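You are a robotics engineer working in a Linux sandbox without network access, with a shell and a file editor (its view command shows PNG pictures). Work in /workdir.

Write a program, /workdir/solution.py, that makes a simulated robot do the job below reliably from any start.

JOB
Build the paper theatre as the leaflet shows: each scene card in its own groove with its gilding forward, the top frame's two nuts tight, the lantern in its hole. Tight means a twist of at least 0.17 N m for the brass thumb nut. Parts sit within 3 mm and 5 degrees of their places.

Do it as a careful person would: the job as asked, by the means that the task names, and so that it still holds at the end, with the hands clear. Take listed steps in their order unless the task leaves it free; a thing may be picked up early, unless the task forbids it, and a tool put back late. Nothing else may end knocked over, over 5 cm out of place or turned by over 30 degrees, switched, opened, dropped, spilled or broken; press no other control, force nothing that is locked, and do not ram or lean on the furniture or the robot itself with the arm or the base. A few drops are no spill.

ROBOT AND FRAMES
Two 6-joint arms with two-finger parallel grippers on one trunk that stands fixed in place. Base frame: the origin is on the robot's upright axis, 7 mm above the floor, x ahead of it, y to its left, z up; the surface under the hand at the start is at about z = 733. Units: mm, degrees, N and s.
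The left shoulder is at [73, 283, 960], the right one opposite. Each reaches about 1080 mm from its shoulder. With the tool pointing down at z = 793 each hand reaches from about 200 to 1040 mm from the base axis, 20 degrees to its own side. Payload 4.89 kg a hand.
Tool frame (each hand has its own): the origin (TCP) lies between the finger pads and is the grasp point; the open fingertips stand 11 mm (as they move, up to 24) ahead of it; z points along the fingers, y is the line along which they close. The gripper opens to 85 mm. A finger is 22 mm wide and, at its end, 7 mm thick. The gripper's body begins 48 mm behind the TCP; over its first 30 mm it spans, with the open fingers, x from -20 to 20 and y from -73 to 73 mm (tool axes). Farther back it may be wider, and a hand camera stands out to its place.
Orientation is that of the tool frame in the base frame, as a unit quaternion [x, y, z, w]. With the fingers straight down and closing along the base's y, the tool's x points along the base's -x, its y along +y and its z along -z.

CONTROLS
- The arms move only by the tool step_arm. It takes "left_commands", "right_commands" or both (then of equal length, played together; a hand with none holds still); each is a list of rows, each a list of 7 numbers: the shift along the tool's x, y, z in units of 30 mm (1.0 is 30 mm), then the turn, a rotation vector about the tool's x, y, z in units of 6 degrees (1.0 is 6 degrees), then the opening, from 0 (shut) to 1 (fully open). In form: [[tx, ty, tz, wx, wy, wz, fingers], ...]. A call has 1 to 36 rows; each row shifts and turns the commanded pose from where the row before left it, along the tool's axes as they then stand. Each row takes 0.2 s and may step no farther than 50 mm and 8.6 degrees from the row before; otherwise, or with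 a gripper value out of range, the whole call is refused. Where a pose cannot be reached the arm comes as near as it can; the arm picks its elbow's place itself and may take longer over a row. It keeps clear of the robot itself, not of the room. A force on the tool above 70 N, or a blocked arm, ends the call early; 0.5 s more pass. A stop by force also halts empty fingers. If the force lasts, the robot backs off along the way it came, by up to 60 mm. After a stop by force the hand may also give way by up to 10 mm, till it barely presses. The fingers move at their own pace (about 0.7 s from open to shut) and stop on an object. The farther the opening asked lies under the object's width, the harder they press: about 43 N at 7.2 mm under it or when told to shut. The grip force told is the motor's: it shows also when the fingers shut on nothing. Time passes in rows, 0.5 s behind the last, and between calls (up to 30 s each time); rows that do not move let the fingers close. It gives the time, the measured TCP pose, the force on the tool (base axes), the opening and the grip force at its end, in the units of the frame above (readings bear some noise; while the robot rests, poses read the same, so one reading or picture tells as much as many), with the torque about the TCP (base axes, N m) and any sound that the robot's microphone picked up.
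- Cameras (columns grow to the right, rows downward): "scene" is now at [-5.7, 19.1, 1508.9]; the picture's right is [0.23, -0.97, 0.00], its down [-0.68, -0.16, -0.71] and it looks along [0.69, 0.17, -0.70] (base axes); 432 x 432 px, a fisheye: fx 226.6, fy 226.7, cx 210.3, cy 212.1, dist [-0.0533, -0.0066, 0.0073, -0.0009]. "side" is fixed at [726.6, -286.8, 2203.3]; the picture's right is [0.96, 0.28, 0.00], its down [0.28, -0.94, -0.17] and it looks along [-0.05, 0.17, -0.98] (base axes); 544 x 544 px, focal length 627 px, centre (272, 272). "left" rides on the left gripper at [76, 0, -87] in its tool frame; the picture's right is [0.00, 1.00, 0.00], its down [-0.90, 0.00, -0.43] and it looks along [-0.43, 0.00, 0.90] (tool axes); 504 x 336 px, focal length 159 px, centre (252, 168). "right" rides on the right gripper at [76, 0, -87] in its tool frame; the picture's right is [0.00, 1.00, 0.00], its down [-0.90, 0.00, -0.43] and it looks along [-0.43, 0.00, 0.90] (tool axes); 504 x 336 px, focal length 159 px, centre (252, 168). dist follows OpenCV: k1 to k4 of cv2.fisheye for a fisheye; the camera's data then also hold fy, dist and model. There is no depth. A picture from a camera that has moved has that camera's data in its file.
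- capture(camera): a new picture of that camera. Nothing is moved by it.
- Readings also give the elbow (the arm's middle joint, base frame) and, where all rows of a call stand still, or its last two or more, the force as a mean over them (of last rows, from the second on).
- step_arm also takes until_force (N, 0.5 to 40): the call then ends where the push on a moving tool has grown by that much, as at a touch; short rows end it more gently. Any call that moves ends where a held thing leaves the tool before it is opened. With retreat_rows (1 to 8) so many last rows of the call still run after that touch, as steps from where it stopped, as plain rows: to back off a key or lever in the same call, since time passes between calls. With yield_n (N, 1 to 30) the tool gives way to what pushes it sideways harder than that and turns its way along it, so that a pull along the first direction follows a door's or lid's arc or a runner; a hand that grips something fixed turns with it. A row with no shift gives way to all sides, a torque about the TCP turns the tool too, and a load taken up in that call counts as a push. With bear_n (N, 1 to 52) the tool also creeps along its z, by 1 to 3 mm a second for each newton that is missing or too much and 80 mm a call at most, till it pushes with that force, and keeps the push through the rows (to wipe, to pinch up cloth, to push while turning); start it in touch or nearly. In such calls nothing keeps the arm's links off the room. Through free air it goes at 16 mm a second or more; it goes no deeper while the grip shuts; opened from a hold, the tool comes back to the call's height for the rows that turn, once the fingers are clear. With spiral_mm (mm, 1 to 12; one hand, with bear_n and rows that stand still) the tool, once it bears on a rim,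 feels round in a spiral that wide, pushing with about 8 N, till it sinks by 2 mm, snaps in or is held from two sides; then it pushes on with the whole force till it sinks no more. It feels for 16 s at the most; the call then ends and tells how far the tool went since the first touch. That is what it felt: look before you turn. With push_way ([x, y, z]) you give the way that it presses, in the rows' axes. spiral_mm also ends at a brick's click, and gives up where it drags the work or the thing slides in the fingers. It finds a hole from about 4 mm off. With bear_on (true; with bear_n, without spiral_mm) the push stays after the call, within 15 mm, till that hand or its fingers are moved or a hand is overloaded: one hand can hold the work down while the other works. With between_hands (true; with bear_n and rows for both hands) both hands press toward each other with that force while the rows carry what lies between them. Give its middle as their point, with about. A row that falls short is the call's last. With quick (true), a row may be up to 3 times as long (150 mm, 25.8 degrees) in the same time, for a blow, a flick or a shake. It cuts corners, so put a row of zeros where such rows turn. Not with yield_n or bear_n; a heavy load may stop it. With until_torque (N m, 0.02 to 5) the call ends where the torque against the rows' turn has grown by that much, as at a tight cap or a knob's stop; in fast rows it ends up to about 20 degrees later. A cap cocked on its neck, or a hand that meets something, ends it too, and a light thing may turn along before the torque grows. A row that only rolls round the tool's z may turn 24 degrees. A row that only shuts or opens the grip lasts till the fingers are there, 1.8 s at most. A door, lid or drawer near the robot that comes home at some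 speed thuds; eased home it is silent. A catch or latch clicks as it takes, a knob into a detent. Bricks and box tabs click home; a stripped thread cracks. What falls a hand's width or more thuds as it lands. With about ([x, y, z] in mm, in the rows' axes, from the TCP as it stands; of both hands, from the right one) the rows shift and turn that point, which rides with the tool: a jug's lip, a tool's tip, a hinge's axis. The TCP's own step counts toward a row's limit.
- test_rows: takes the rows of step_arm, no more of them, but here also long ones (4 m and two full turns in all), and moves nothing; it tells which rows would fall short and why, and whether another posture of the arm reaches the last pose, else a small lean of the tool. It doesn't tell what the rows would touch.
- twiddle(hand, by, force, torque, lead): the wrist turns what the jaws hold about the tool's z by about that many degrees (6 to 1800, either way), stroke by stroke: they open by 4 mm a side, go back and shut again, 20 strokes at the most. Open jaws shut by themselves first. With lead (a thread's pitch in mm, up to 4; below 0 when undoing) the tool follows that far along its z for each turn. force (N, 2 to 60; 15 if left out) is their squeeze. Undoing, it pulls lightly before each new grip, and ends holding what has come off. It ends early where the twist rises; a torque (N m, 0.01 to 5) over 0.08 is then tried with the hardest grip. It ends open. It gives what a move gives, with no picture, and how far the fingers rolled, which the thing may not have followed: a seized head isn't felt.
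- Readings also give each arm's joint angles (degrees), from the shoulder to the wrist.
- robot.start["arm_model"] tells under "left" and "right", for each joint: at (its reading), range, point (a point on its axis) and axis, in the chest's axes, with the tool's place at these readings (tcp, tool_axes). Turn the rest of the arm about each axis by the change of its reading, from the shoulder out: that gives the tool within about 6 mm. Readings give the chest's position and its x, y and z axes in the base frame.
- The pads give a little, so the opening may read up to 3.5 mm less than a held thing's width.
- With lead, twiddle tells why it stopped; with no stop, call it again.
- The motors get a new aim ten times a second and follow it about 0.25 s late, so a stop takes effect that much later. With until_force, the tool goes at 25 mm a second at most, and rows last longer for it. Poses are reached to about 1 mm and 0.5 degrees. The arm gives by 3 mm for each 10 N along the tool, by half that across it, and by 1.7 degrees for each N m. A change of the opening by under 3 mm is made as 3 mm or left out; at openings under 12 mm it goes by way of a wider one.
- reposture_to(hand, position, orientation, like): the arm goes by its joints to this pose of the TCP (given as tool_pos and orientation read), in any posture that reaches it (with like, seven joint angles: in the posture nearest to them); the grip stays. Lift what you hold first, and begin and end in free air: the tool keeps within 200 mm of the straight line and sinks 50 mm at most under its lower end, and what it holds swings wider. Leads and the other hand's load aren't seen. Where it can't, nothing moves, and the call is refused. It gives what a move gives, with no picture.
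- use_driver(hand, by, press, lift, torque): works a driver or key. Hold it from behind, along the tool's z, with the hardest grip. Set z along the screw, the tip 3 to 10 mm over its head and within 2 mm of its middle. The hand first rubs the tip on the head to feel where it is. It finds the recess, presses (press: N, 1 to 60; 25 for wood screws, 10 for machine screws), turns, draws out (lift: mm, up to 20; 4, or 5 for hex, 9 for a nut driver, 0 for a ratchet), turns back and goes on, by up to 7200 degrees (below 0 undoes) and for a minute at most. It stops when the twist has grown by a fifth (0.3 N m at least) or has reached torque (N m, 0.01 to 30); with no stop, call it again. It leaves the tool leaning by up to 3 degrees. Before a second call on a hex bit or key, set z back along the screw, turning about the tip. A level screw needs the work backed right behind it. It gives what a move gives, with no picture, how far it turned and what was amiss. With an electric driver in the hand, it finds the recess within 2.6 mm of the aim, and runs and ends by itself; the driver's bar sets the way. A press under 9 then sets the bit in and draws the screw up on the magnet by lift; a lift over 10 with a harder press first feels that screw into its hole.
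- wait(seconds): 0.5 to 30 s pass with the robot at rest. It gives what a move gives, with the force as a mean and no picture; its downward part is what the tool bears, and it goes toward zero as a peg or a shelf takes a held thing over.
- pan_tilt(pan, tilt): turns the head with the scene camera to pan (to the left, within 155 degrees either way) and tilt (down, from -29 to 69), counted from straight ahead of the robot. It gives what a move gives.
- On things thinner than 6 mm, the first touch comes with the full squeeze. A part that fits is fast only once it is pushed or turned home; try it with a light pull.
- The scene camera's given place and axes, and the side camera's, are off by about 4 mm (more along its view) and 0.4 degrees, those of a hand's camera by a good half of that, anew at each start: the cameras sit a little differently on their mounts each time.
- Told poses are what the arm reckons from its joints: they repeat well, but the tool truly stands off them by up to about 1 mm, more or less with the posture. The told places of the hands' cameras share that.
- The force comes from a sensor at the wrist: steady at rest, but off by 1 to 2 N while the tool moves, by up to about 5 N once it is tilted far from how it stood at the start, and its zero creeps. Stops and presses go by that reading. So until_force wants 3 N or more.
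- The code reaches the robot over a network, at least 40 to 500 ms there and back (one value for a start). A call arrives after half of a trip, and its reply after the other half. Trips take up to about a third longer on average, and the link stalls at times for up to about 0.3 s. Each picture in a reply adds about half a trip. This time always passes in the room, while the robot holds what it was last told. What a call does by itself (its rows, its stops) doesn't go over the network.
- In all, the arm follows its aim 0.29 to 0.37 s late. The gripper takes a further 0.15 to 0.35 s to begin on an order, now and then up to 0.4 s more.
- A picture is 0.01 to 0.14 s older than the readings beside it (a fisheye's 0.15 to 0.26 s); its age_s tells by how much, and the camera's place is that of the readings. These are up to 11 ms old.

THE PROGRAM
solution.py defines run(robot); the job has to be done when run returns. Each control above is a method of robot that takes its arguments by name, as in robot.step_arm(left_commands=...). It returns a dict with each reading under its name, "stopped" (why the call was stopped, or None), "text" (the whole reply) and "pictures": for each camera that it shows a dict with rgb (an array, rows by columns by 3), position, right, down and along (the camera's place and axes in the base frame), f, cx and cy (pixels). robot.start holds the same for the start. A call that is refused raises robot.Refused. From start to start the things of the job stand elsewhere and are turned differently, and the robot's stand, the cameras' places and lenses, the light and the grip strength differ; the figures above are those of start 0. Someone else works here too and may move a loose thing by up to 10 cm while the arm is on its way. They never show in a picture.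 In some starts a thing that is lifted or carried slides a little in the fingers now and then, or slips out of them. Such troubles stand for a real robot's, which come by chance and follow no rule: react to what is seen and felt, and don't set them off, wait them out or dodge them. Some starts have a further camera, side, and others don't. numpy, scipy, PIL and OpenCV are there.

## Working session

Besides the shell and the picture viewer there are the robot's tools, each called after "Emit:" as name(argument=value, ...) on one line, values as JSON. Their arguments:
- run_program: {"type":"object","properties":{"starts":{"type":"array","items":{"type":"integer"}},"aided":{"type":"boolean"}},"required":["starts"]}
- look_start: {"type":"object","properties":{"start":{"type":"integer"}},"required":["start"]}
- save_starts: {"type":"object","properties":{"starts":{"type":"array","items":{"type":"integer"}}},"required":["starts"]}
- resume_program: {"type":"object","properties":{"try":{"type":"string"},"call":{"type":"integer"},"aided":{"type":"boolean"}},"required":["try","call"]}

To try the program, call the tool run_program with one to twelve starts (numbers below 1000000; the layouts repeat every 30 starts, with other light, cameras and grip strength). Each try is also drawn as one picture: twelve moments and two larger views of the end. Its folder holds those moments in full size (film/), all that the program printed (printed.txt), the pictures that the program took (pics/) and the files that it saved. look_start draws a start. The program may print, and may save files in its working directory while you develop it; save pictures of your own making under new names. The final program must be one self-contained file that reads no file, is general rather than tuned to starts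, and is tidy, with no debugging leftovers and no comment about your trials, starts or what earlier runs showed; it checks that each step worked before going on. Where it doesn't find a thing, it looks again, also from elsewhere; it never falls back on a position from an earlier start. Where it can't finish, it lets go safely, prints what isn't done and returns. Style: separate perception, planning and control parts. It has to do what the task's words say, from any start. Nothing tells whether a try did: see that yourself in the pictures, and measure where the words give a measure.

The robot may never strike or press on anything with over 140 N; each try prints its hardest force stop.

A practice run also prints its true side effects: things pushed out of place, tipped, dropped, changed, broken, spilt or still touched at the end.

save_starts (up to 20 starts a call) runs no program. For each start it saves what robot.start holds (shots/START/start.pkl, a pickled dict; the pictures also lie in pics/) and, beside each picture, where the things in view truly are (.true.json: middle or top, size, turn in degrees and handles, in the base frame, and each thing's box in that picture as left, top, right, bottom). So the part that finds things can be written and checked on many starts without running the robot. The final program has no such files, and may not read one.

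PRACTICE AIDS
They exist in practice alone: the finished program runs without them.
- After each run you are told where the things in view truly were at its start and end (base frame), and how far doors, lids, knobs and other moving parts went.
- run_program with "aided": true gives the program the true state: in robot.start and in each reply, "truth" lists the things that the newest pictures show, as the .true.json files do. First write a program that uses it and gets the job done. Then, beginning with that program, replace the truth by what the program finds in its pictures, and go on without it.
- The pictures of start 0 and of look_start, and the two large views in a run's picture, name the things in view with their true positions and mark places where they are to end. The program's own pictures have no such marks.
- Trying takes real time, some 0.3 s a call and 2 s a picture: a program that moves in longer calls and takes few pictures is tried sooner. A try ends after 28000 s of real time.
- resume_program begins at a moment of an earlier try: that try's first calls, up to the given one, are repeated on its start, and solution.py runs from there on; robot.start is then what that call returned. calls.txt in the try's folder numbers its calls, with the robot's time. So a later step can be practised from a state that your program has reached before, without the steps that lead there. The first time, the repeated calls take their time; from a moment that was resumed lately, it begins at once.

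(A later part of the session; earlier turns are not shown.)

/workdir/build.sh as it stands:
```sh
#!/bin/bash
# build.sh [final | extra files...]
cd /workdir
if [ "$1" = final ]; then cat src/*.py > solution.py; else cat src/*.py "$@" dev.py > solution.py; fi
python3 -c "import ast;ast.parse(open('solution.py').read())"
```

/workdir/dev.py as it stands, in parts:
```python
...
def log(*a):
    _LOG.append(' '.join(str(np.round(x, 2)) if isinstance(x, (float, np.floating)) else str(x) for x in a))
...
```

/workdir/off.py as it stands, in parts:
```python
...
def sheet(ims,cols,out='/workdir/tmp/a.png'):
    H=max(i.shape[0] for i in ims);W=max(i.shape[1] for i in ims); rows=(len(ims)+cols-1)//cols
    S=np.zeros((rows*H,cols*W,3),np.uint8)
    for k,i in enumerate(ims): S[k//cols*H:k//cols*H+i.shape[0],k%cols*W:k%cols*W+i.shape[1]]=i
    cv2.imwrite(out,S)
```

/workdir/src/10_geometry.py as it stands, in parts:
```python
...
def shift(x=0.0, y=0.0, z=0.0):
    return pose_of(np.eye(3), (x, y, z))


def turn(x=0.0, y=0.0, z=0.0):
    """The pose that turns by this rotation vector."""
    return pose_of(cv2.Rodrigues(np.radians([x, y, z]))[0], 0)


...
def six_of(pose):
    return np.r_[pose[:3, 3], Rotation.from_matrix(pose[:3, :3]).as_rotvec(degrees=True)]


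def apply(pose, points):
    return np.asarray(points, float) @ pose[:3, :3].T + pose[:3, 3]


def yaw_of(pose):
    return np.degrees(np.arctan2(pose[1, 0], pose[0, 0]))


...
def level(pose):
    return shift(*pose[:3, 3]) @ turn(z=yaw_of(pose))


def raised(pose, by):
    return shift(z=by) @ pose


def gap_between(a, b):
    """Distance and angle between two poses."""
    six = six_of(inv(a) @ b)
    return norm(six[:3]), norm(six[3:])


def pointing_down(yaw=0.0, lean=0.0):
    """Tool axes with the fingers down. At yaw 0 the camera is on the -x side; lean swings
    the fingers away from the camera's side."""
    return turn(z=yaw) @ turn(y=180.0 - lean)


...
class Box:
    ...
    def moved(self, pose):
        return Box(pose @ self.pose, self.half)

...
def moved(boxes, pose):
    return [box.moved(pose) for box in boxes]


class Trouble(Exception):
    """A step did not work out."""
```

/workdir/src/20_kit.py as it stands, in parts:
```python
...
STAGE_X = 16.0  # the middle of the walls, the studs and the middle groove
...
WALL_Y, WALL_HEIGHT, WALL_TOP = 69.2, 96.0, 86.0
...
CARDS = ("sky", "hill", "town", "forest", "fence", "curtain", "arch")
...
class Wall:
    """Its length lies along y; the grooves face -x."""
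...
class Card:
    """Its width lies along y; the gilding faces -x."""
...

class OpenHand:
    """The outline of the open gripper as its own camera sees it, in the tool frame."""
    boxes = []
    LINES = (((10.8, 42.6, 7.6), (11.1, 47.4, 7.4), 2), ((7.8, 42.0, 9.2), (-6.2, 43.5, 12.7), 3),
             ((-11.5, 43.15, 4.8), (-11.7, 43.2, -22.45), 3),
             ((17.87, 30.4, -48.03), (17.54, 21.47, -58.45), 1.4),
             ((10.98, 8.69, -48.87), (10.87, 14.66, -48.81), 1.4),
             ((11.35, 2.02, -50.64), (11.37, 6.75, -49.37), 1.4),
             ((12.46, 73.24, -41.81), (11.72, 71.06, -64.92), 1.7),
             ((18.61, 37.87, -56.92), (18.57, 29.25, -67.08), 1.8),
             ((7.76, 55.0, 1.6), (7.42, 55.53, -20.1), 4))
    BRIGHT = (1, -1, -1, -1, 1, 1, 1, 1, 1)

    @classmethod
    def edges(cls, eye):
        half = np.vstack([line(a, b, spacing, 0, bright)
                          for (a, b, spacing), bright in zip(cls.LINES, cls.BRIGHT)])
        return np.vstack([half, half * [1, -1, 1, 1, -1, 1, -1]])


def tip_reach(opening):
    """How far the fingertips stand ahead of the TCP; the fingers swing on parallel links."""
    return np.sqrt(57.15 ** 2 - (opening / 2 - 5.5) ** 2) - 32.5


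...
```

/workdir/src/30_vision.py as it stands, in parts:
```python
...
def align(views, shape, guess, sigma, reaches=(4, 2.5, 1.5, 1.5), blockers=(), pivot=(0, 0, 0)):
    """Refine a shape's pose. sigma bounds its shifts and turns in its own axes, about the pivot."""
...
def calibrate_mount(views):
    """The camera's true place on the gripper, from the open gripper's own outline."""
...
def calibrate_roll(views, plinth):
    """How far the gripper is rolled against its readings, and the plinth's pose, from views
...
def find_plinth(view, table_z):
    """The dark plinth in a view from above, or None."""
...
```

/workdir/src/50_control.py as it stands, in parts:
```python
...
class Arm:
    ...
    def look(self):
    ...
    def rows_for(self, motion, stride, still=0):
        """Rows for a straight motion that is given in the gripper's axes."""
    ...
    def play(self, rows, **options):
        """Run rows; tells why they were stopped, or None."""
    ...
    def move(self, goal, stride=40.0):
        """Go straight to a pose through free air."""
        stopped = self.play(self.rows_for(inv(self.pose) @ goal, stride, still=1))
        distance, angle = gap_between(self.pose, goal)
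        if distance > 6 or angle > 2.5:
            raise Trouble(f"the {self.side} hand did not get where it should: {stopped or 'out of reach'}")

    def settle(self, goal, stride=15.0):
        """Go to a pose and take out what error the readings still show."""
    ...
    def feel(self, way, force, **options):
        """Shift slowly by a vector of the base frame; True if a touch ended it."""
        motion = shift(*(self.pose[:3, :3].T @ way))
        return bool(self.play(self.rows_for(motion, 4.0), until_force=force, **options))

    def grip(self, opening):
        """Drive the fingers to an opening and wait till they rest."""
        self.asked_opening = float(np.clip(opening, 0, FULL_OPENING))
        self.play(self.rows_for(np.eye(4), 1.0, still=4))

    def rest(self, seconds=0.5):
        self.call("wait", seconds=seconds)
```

View /workdir/start0/pics/000_side.png

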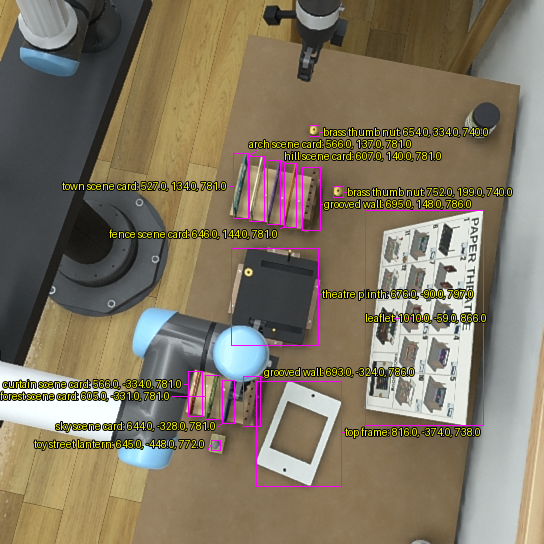

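```bash
cd /workdir && python3 -c "
import cv2,numpy as np
from off import sheet
ims=[cv2.imread(f'runs/006_start18/v_{h}_rack{k}.png') for h in ('left','right') for k in (0,1,3)]
ims=[cv2.resize(i,None,fx=1.25,fy=1.25,interpolation=cv2.INTER_CUBIC) for i in ims]
sheet(ims,3)
"; cat vis0.py | head -40
```

```text
import numpy as np, cv2, pickle
from scipy.spatial.transform import Rotation as Rot
from scipy.ndimage import map_coordinates
from lib0 import *
def T(R=None,p=(0,0,0)):
    M=np.eye(4); M[:3,3]=p
    if R is not None: M[:3,:3]=R
    return M
def ex(v): return T(Rot.from_rotvec(v[3:6],degrees=True).as_matrix(),v[:3])
def ap(M,P): return P@M[:3,:3].T+M[:3,3]
inv=np.linalg.inv
def campose(p):
    R=np.array([p['right'],p['down'],p['along']]).T; U,_,V=np.linalg.svd(R)
    return T(U@V,p['position'])
def proj(p,C,P):
    Q=(P-C[:3,3])@C[:3,:3]
    return np.stack([p['cx']-.5+p['f']*Q[:,0]/Q[:,2],p['cy']-.5+p['f']*Q[:,1]/Q[:,2]],1),Q[:,2]
def seg(a,b,n,trim=.08):
    a=np.array(a,float);b=np.array(b,float);t=np.linspace(trim,1-trim,n)[:,None]
    return np.hstack([a+t*(b-a),np.tile(unit(b-a),(n,1))])
def circ(c,r,n):
    a=np.arange(n)*2*np.pi/n
    return np.stack([c[0]+r*np.cos(a),c[1]+r*np.sin(a),c[2]+0*a,-np.sin(a),np.cos(a),0*a],1)
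def img(p):
    if 'fl' not in p: p['fl']=p['rgb'].astype('f4')
    return p['fl']
def search(p,uv,nn,r,pol=None):
    s=np.arange(-r-1.5,r+1.51,.25); tt=np.stack([-nn[:,1],nn[:,0]],1); pr=0
    for k in(-1,0,1):
        q=uv[:,None]+s[None,:,None]*nn[:,None]+k*tt[:,None]
        pr=pr+cv2.remap(img(p),q[...,0].astype('f4'),q[...,1].astype('f4'),cv2.INTER_CUBIC)/3
    d=pr[:,4:]-pr[:,:-4]; s=s[2:-2]
    g=np.linalg.norm(d,axis=2)
    if pol is not None: g=g*((d.sum(2)*pol[:,None]>=0))
    w=g*np.exp(-.5*(s/(r*1.2))**2); pk=np.zeros_like(g,bool); pk[:,3:-3]=(g[:,3:-3]>=g[:,2:-4])&(g[:,3:-3]>g[:,4:-2])
    i=np.clip(np.argmax(w*pk,1),3,len(s)-4); j=np.arange(len(i))
    a,b,c=g[j,i-2],g[j,i],g[j,i+2]
    off=s[i]+.5*np.clip(.5*(a-c)/np.minimum(a-2*b+c,-1e-6),-1,1)
    return off,b*pk[j,i]
def draw(p,uv,col,im=None,k=3,rad=1):
```

View /workdir/tmp/a.png

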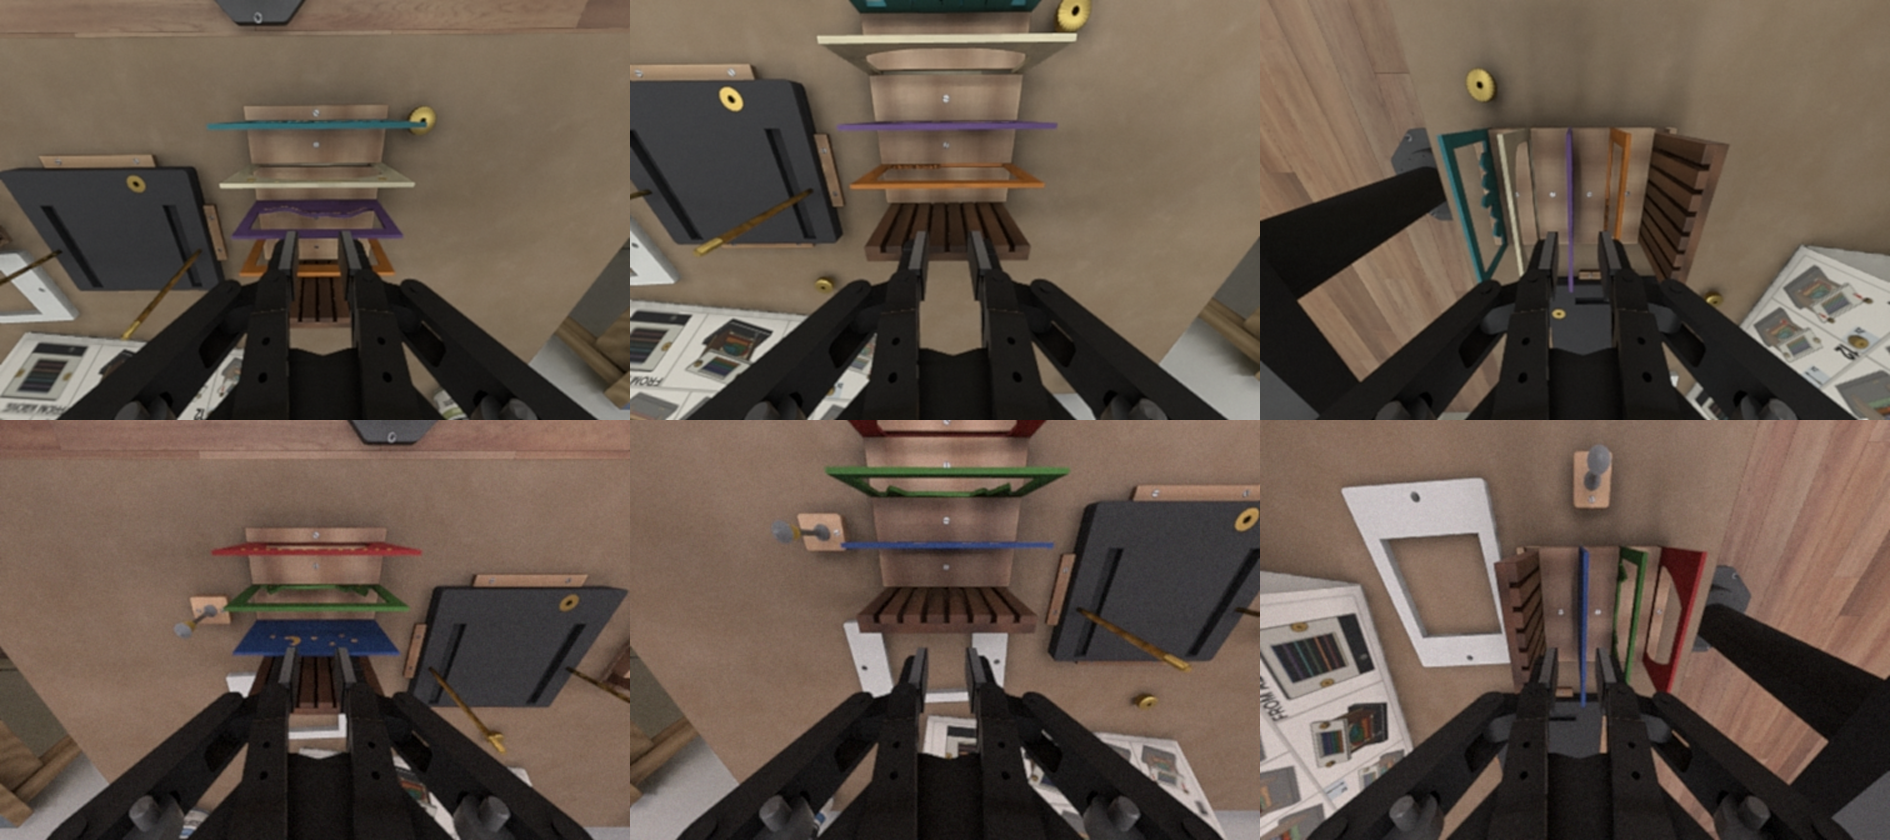

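```bash
cd /workdir && cat >> src/20_kit.py <<'EOF'
EOF
python3 - <<'EOF'
import re
p='/workdir/src/20_kit.py'; s=open(p).read()
s=s.replace('''class OpenHand:''','''class Group:
    """Several shapes that stand fixed against each other, as (shape, pose)."""

    def __init__(self, members):
        self.members = list(members)
        self.boxes = [box.moved(pose) for shape, pose in self.members for box in shape.boxes]
        self.solid = [box.moved(pose) for shape, pose in self.members
                      for box in getattr(shape, "solid", shape.boxes)]

    def edges(self, eye):
        edges = [(shape.edges(apply(inv(pose), eye)), pose) for shape, pose in self.members]
        return np.vstack([np.c_[apply(pose, own[:, :3]), own[:, 3:6] @ pose[:3, :3].T, own[:, 6]]
                          for own, pose in edges])


class OpenHand:''')
open(p,'w').write(s)
EOF
mkdir -p exp && cat > exp/e1.py <<'EOF'

class X:
    def __init__(s, robot):
        s.robot = robot; rd = dict(robot.start)
        s.L, s.R = Arm(robot, rd, 'left'), Arm(robot, rd, 'right')
        s.built = {}
    def other(s, a): return s.L if a is s.R else s.R
    def park(s, a):
        goal = shift(450, a.sign * 520, s.top + 330) @ pointing_down(0)
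        if gap_between(a.pose, goal)[0] > 20: s.fly(a, goal)
    def fly(s, a, goal):
        z = s.top + 215
        p = a.pose
        if p[2, 3] < z - 5: a.move(raised(p, z - p[2, 3]))
        over = raised(goal, max(0, z - goal[2, 3]))
        y0, y1 = (yaw_of(q @ turn(y=180)) for q in (a.pose, goal))
        if abs(y0 - y1) > 160: a.move(shift(*(a.pose[:3, 3] + over[:3, 3]) / 2) @ pointing_down((y0 + y1) / 2))
        a.move(over)
        if goal[2, 3] < z: a.move(goal)
    def go(s, a, goal):
        s.park(s.other(a)); s.fly(a, goal)
    def survey(s):
        s.top = 750
        P = None
        for a in (s.R, s.L):
            v = a.look(); a.mount = v.mount = calibrate_mount([v])
            if P is None: P = find_plinth(v, 735)
        s.P = level(P); s.top = P[2, 3]
        for a in (s.L, s.R):
            vs = []
            for x, y, z in ((20, 0, 190), (0, a.sign * 120, 170), (-30, a.sign * 235, 170)):
                s.go(a, s.P @ shift(x, y, z) @ pointing_down(0)); vs.append(a.look())
            a.mount = calibrate_mount(vs)
            for v in vs: v.mount = a.mount
            a.roll, P = calibrate_roll(vs, s.P)
            s.P = level(P); s.top = P[2, 3]; a.P = s.P
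            log('roll', a.side, a.roll, six_of(s.P))
    def theatre(s): return Group([(Plinth, np.eye(4)), *s.built.values()])
    def pick(s, a, shape, guess, grasp, opening, lift):
        a.grip(opening)
        s.go(a, level(guess) @ shift(30, 0, 60) @ pointing_down(0))
        v1 = a.look()
        f = align([v1], shape, guess, (3, 3, 2, 0.3, 1.5, 1.5)); 
        a.move(raised(level(f.pose) @ grasp, 45))
        v2 = a.look()
        f2 = align([v2], shape, f.pose, (1, 2, 1, 0.2, 0.5, 1), (3, 2, 1.5, 1.5))
        f3 = align([v1, v2], shape, f2.pose, (1, 2, 1, 0.2, 1, 1), (2, 1.5, 1.5))
        log('pick', *[six_of(inv(a.P) @ q.pose) for q in (f, f2, f3)])
        goal = level(f2.pose) @ grasp
        a.settle(raised(goal, 30))
        a.feel([0, 0, goal[2, 3] - a.pose[2, 3]], 6)
        a.look()
        a.grip(0)
        held = inv(a.pose) @ f2.pose
        a.look()
        a.move(raised(a.pose, lift), 10)
        return held
    def in_hand(s, a, v, shape, held):
        f = align([v], shape, v.tool @ held, (0.6, 2, 2, 2, 0.6, 0.6), (3, 2, 1.5, 1.5))
        log('held', six_of(inv(held) @ inv(v.tool) @ f.pose))
        return inv(v.tool) @ f.pose
    def see_plinth(s, a, v, blockers=()):
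        f = align([v], s.theatre(), a.P, (2, 2, 2, 0.1, 0.1, 0.5), (3, 2, 1.5, 1.5), blockers)
        log('plinth', six_of(inv(a.P) @ f.pose)); return f.pose
    def wall(s, a, sign):
        guess = a.P @ shift(38.5 if sign > 0 else -2, sign * 235, 83.5)
        grasp = shift(0, sign * 28, tip_reach(14) - 20) @ pointing_down(-90 * sign)
        held = s.pick(a, Wall, guess, grasp, 34, 60)
        seat = shift(STAGE_X, sign * WALL_Y, WALL_TOP) @ turn(z=90 * sign)
        s.go(a, raised(a.P @ seat, 125) @ inv(held))
        held = s.in_hand(a, a.look(), Wall, held)
        P = a.P
        for h in (40, 15):
            a.settle(raised(P @ seat, h) @ inv(held))
            v = a.look(); held = s.in_hand(a, v, Wall, held)
            P = s.see_plinth(a, v, moved(Wall.boxes, v.tool @ held))
        a.settle(raised(P @ seat, 14) @ inv(held)); a.look()
        z0 = a.pose[2, 3]
        t = a.play(a.rows_for(shift(z=22), 1.0), until_force=5)
        log('sank', z0 - a.pose[2, 3], t); a.rest(); a.look()
        a.grip(26); a.move(raised(a.pose, 60), 15)
        v = a.look(); P = s.see_plinth(a, v, moved(Wall.boxes, P @ seat))
        f = align([v], Wall, P @ seat, (1, 1, 3, 0.3, 0.5, 0.5))
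        log('wall at', six_of(inv(seat) @ inv(P) @ f.pose))
        s.built[sign] = (Wall, inv(P) @ f.pose)
    def card(s, a, name, x, y):
        guess = a.P @ shift(x, y, 73.5)
        sign = a.sign
        grasp = shift(0, sign * 15, tip_reach(3) - 9) @ pointing_down(-90 * sign)
        held = s.pick(a, Card, guess, grasp, 22, 60)
        k = CARDS.index(name)
        def seat_of():
            ends = [apply(s.built[g][1], (-1, g * (k - 3) * 16, 0)) for g in (1, -1)]
            d = ends[0] - ends[1]
            return shift(*((ends[0] + ends[1]) / 2)[:2], 86) @ turn(z=np.degrees(np.arctan2(-d[0], d[1])))
        seat = seat_of(); log('seat', six_of(seat))
        P = a.P
        s.go(a, raised(P @ seat, 125) @ inv(held))
        for h in (120, 92):
            a.settle(raised(P @ seat, h) @ inv(held))
            v = a.look(); held = s.in_hand(a, v, Card, held)
            P = s.see_plinth(a, v, moved(Card.boxes, v.tool @ held))
        a.settle(raised(P @ seat, 90) @ inv(held)); a.look()
        z0 = a.pose[2, 3]
        t = a.play(a.rows_for(shift(z=12), 1.0), until_force=4)
        log('sank', z0 - a.pose[2, 3], t); a.look()
        if t: raise Trouble('card blocked')
        t = a.play(a.rows_for(shift(z=70), 4.0), until_force=5)
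        t = t or a.play(a.rows_for(shift(z=12), 1.0), until_force=4)
        log('sank', z0 - a.pose[2, 3], t); a.rest(); a.look()
        a.grip(12.5); a.move(raised(a.pose, 60), 15)
        v = a.look(); P = s.see_plinth(a, v, moved(Card.boxes, P @ seat))
        f = align([v], Card, P @ seat, (1, 1, 3, 0.3, 0.5, 0.5), blockers=moved(s.theatre().solid, P))
        log('card at', six_of(inv(seat) @ inv(P) @ f.pose))
        s.built[name] = (Card, inv(P) @ f.pose)

def run(robot):
    x = X(robot); x.survey()
    x.wall(x.L, 1); x.wall(x.R, -1)
    x.card(x.R, 'sky', -51.5, -235); x.card(x.L, 'hill', -50, 235)
EOF
./build.sh exp/e1.py
```

```text
(no output)
```

Emit:
run_program(starts=[0])

```text
start 0: the program crashed; ended at 255 s after 187 calls; force stops 0; side effects: pt hill is still touched; picture: runs/007_start0/film.png
truly, at the start (base frame, mm): grooved wall middle [695.0, 148.0, 786.0], turned -175.0 degrees; grooved wall middle [693.0, -324.0, 786.0], turned -175.0 degrees; sky scene card middle [644.0, -328.0, 781.0], turned -85.0 degrees; hill scene card middle [607.0, 140.0, 781.0], turned -85.0 degrees; town scene card middle [527.0, 134.0, 781.0], turned -85.0 degrees; forest scene card middle [605.0, -331.0, 781.0], turned -85.0 degrees; fence scene card middle [646.0, 144.0, 781.0], turned -85.0 degrees; curtain scene card middle [566.0, -334.0, 781.0], turned -85.0 degrees; arch scene card middle [566.0, 137.0, 781.0], turned -85.0 degrees; top frame middle [816.0, -374.0, 738.0], turned -96.0 degrees; toy street lantern middle [645.0, -448.0, 772.0], turned -85.0 degrees; brass thumb nut middle [752.0, 199.0, 740.0], turned 108.0 degrees; brass thumb nut middle [654.0, 334.0, 740.0], turned 66.0 degrees; theatre plinth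 middle [676.0, -90.0, 797.0], turned -85.0 degrees; leaflet middle [1010.0, -59.0, 866.0], turned -82.0 degrees
truly, at the end (base frame, mm): grooved wall middle [686.0, -20.0, 791.0], turned -86.0 degrees; grooved wall middle [697.0, -158.0, 791.0], turned 94.0 degrees; sky scene card middle [740.0, -86.0, 794.0], turned -86.0 degrees; hill scene card middle [721.0, -88.0, 882.0], turned -86.0 degrees; town scene card middle [527.0, 134.0, 781.0], turned -85.0 degrees; forest scene card middle [605.0, -331.0, 781.0], turned -85.0 degrees; fence scene card middle [646.0, 144.0, 781.0], turned -85.0 degrees; curtain scene card middle [566.0, -334.0, 781.0], turned -85.0 degrees; arch scene card middle [566.0, 137.0, 781.0], turned -85.0 degrees; top frame middle [816.0, -374.0, 738.0], turned -96.0 degrees; toy street lantern middle [645.0, -448.0, 772.0], turned -85.0 degrees; brass thumb nut middle [752.0, 199.0, 740.0], turned 108.0 degrees; brass thumb nut middle [654.0, 334.0, 740.0], turned 66.0 degrees; theatre plinth middle [676.0, -90.0, 797.0], turned -86.0 degrees; leaflet middle [1010.0, -59.0, 866.0], turned -82.0 degrees
Traceback (most recent call last):
  File "solution.py", line 831, in run
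    _run(robot)
    ~~~~^^^^^^^
  File "solution.py", line 790, in run
    x.card(x.R, 'sky', -51.5, -235); x.card(x.L, 'hill', -50, 235)
                                     ~~~~~~^^^^^^^^^^^^^^^^^^^^^^^
  File "solution.py", line 777, in card
    if t: raise Trouble('card blocked')
          ^^^^^^^^^^^^^^^^^^^^^^^^^^^^^
<run_path>.Trouble: card blocked
```

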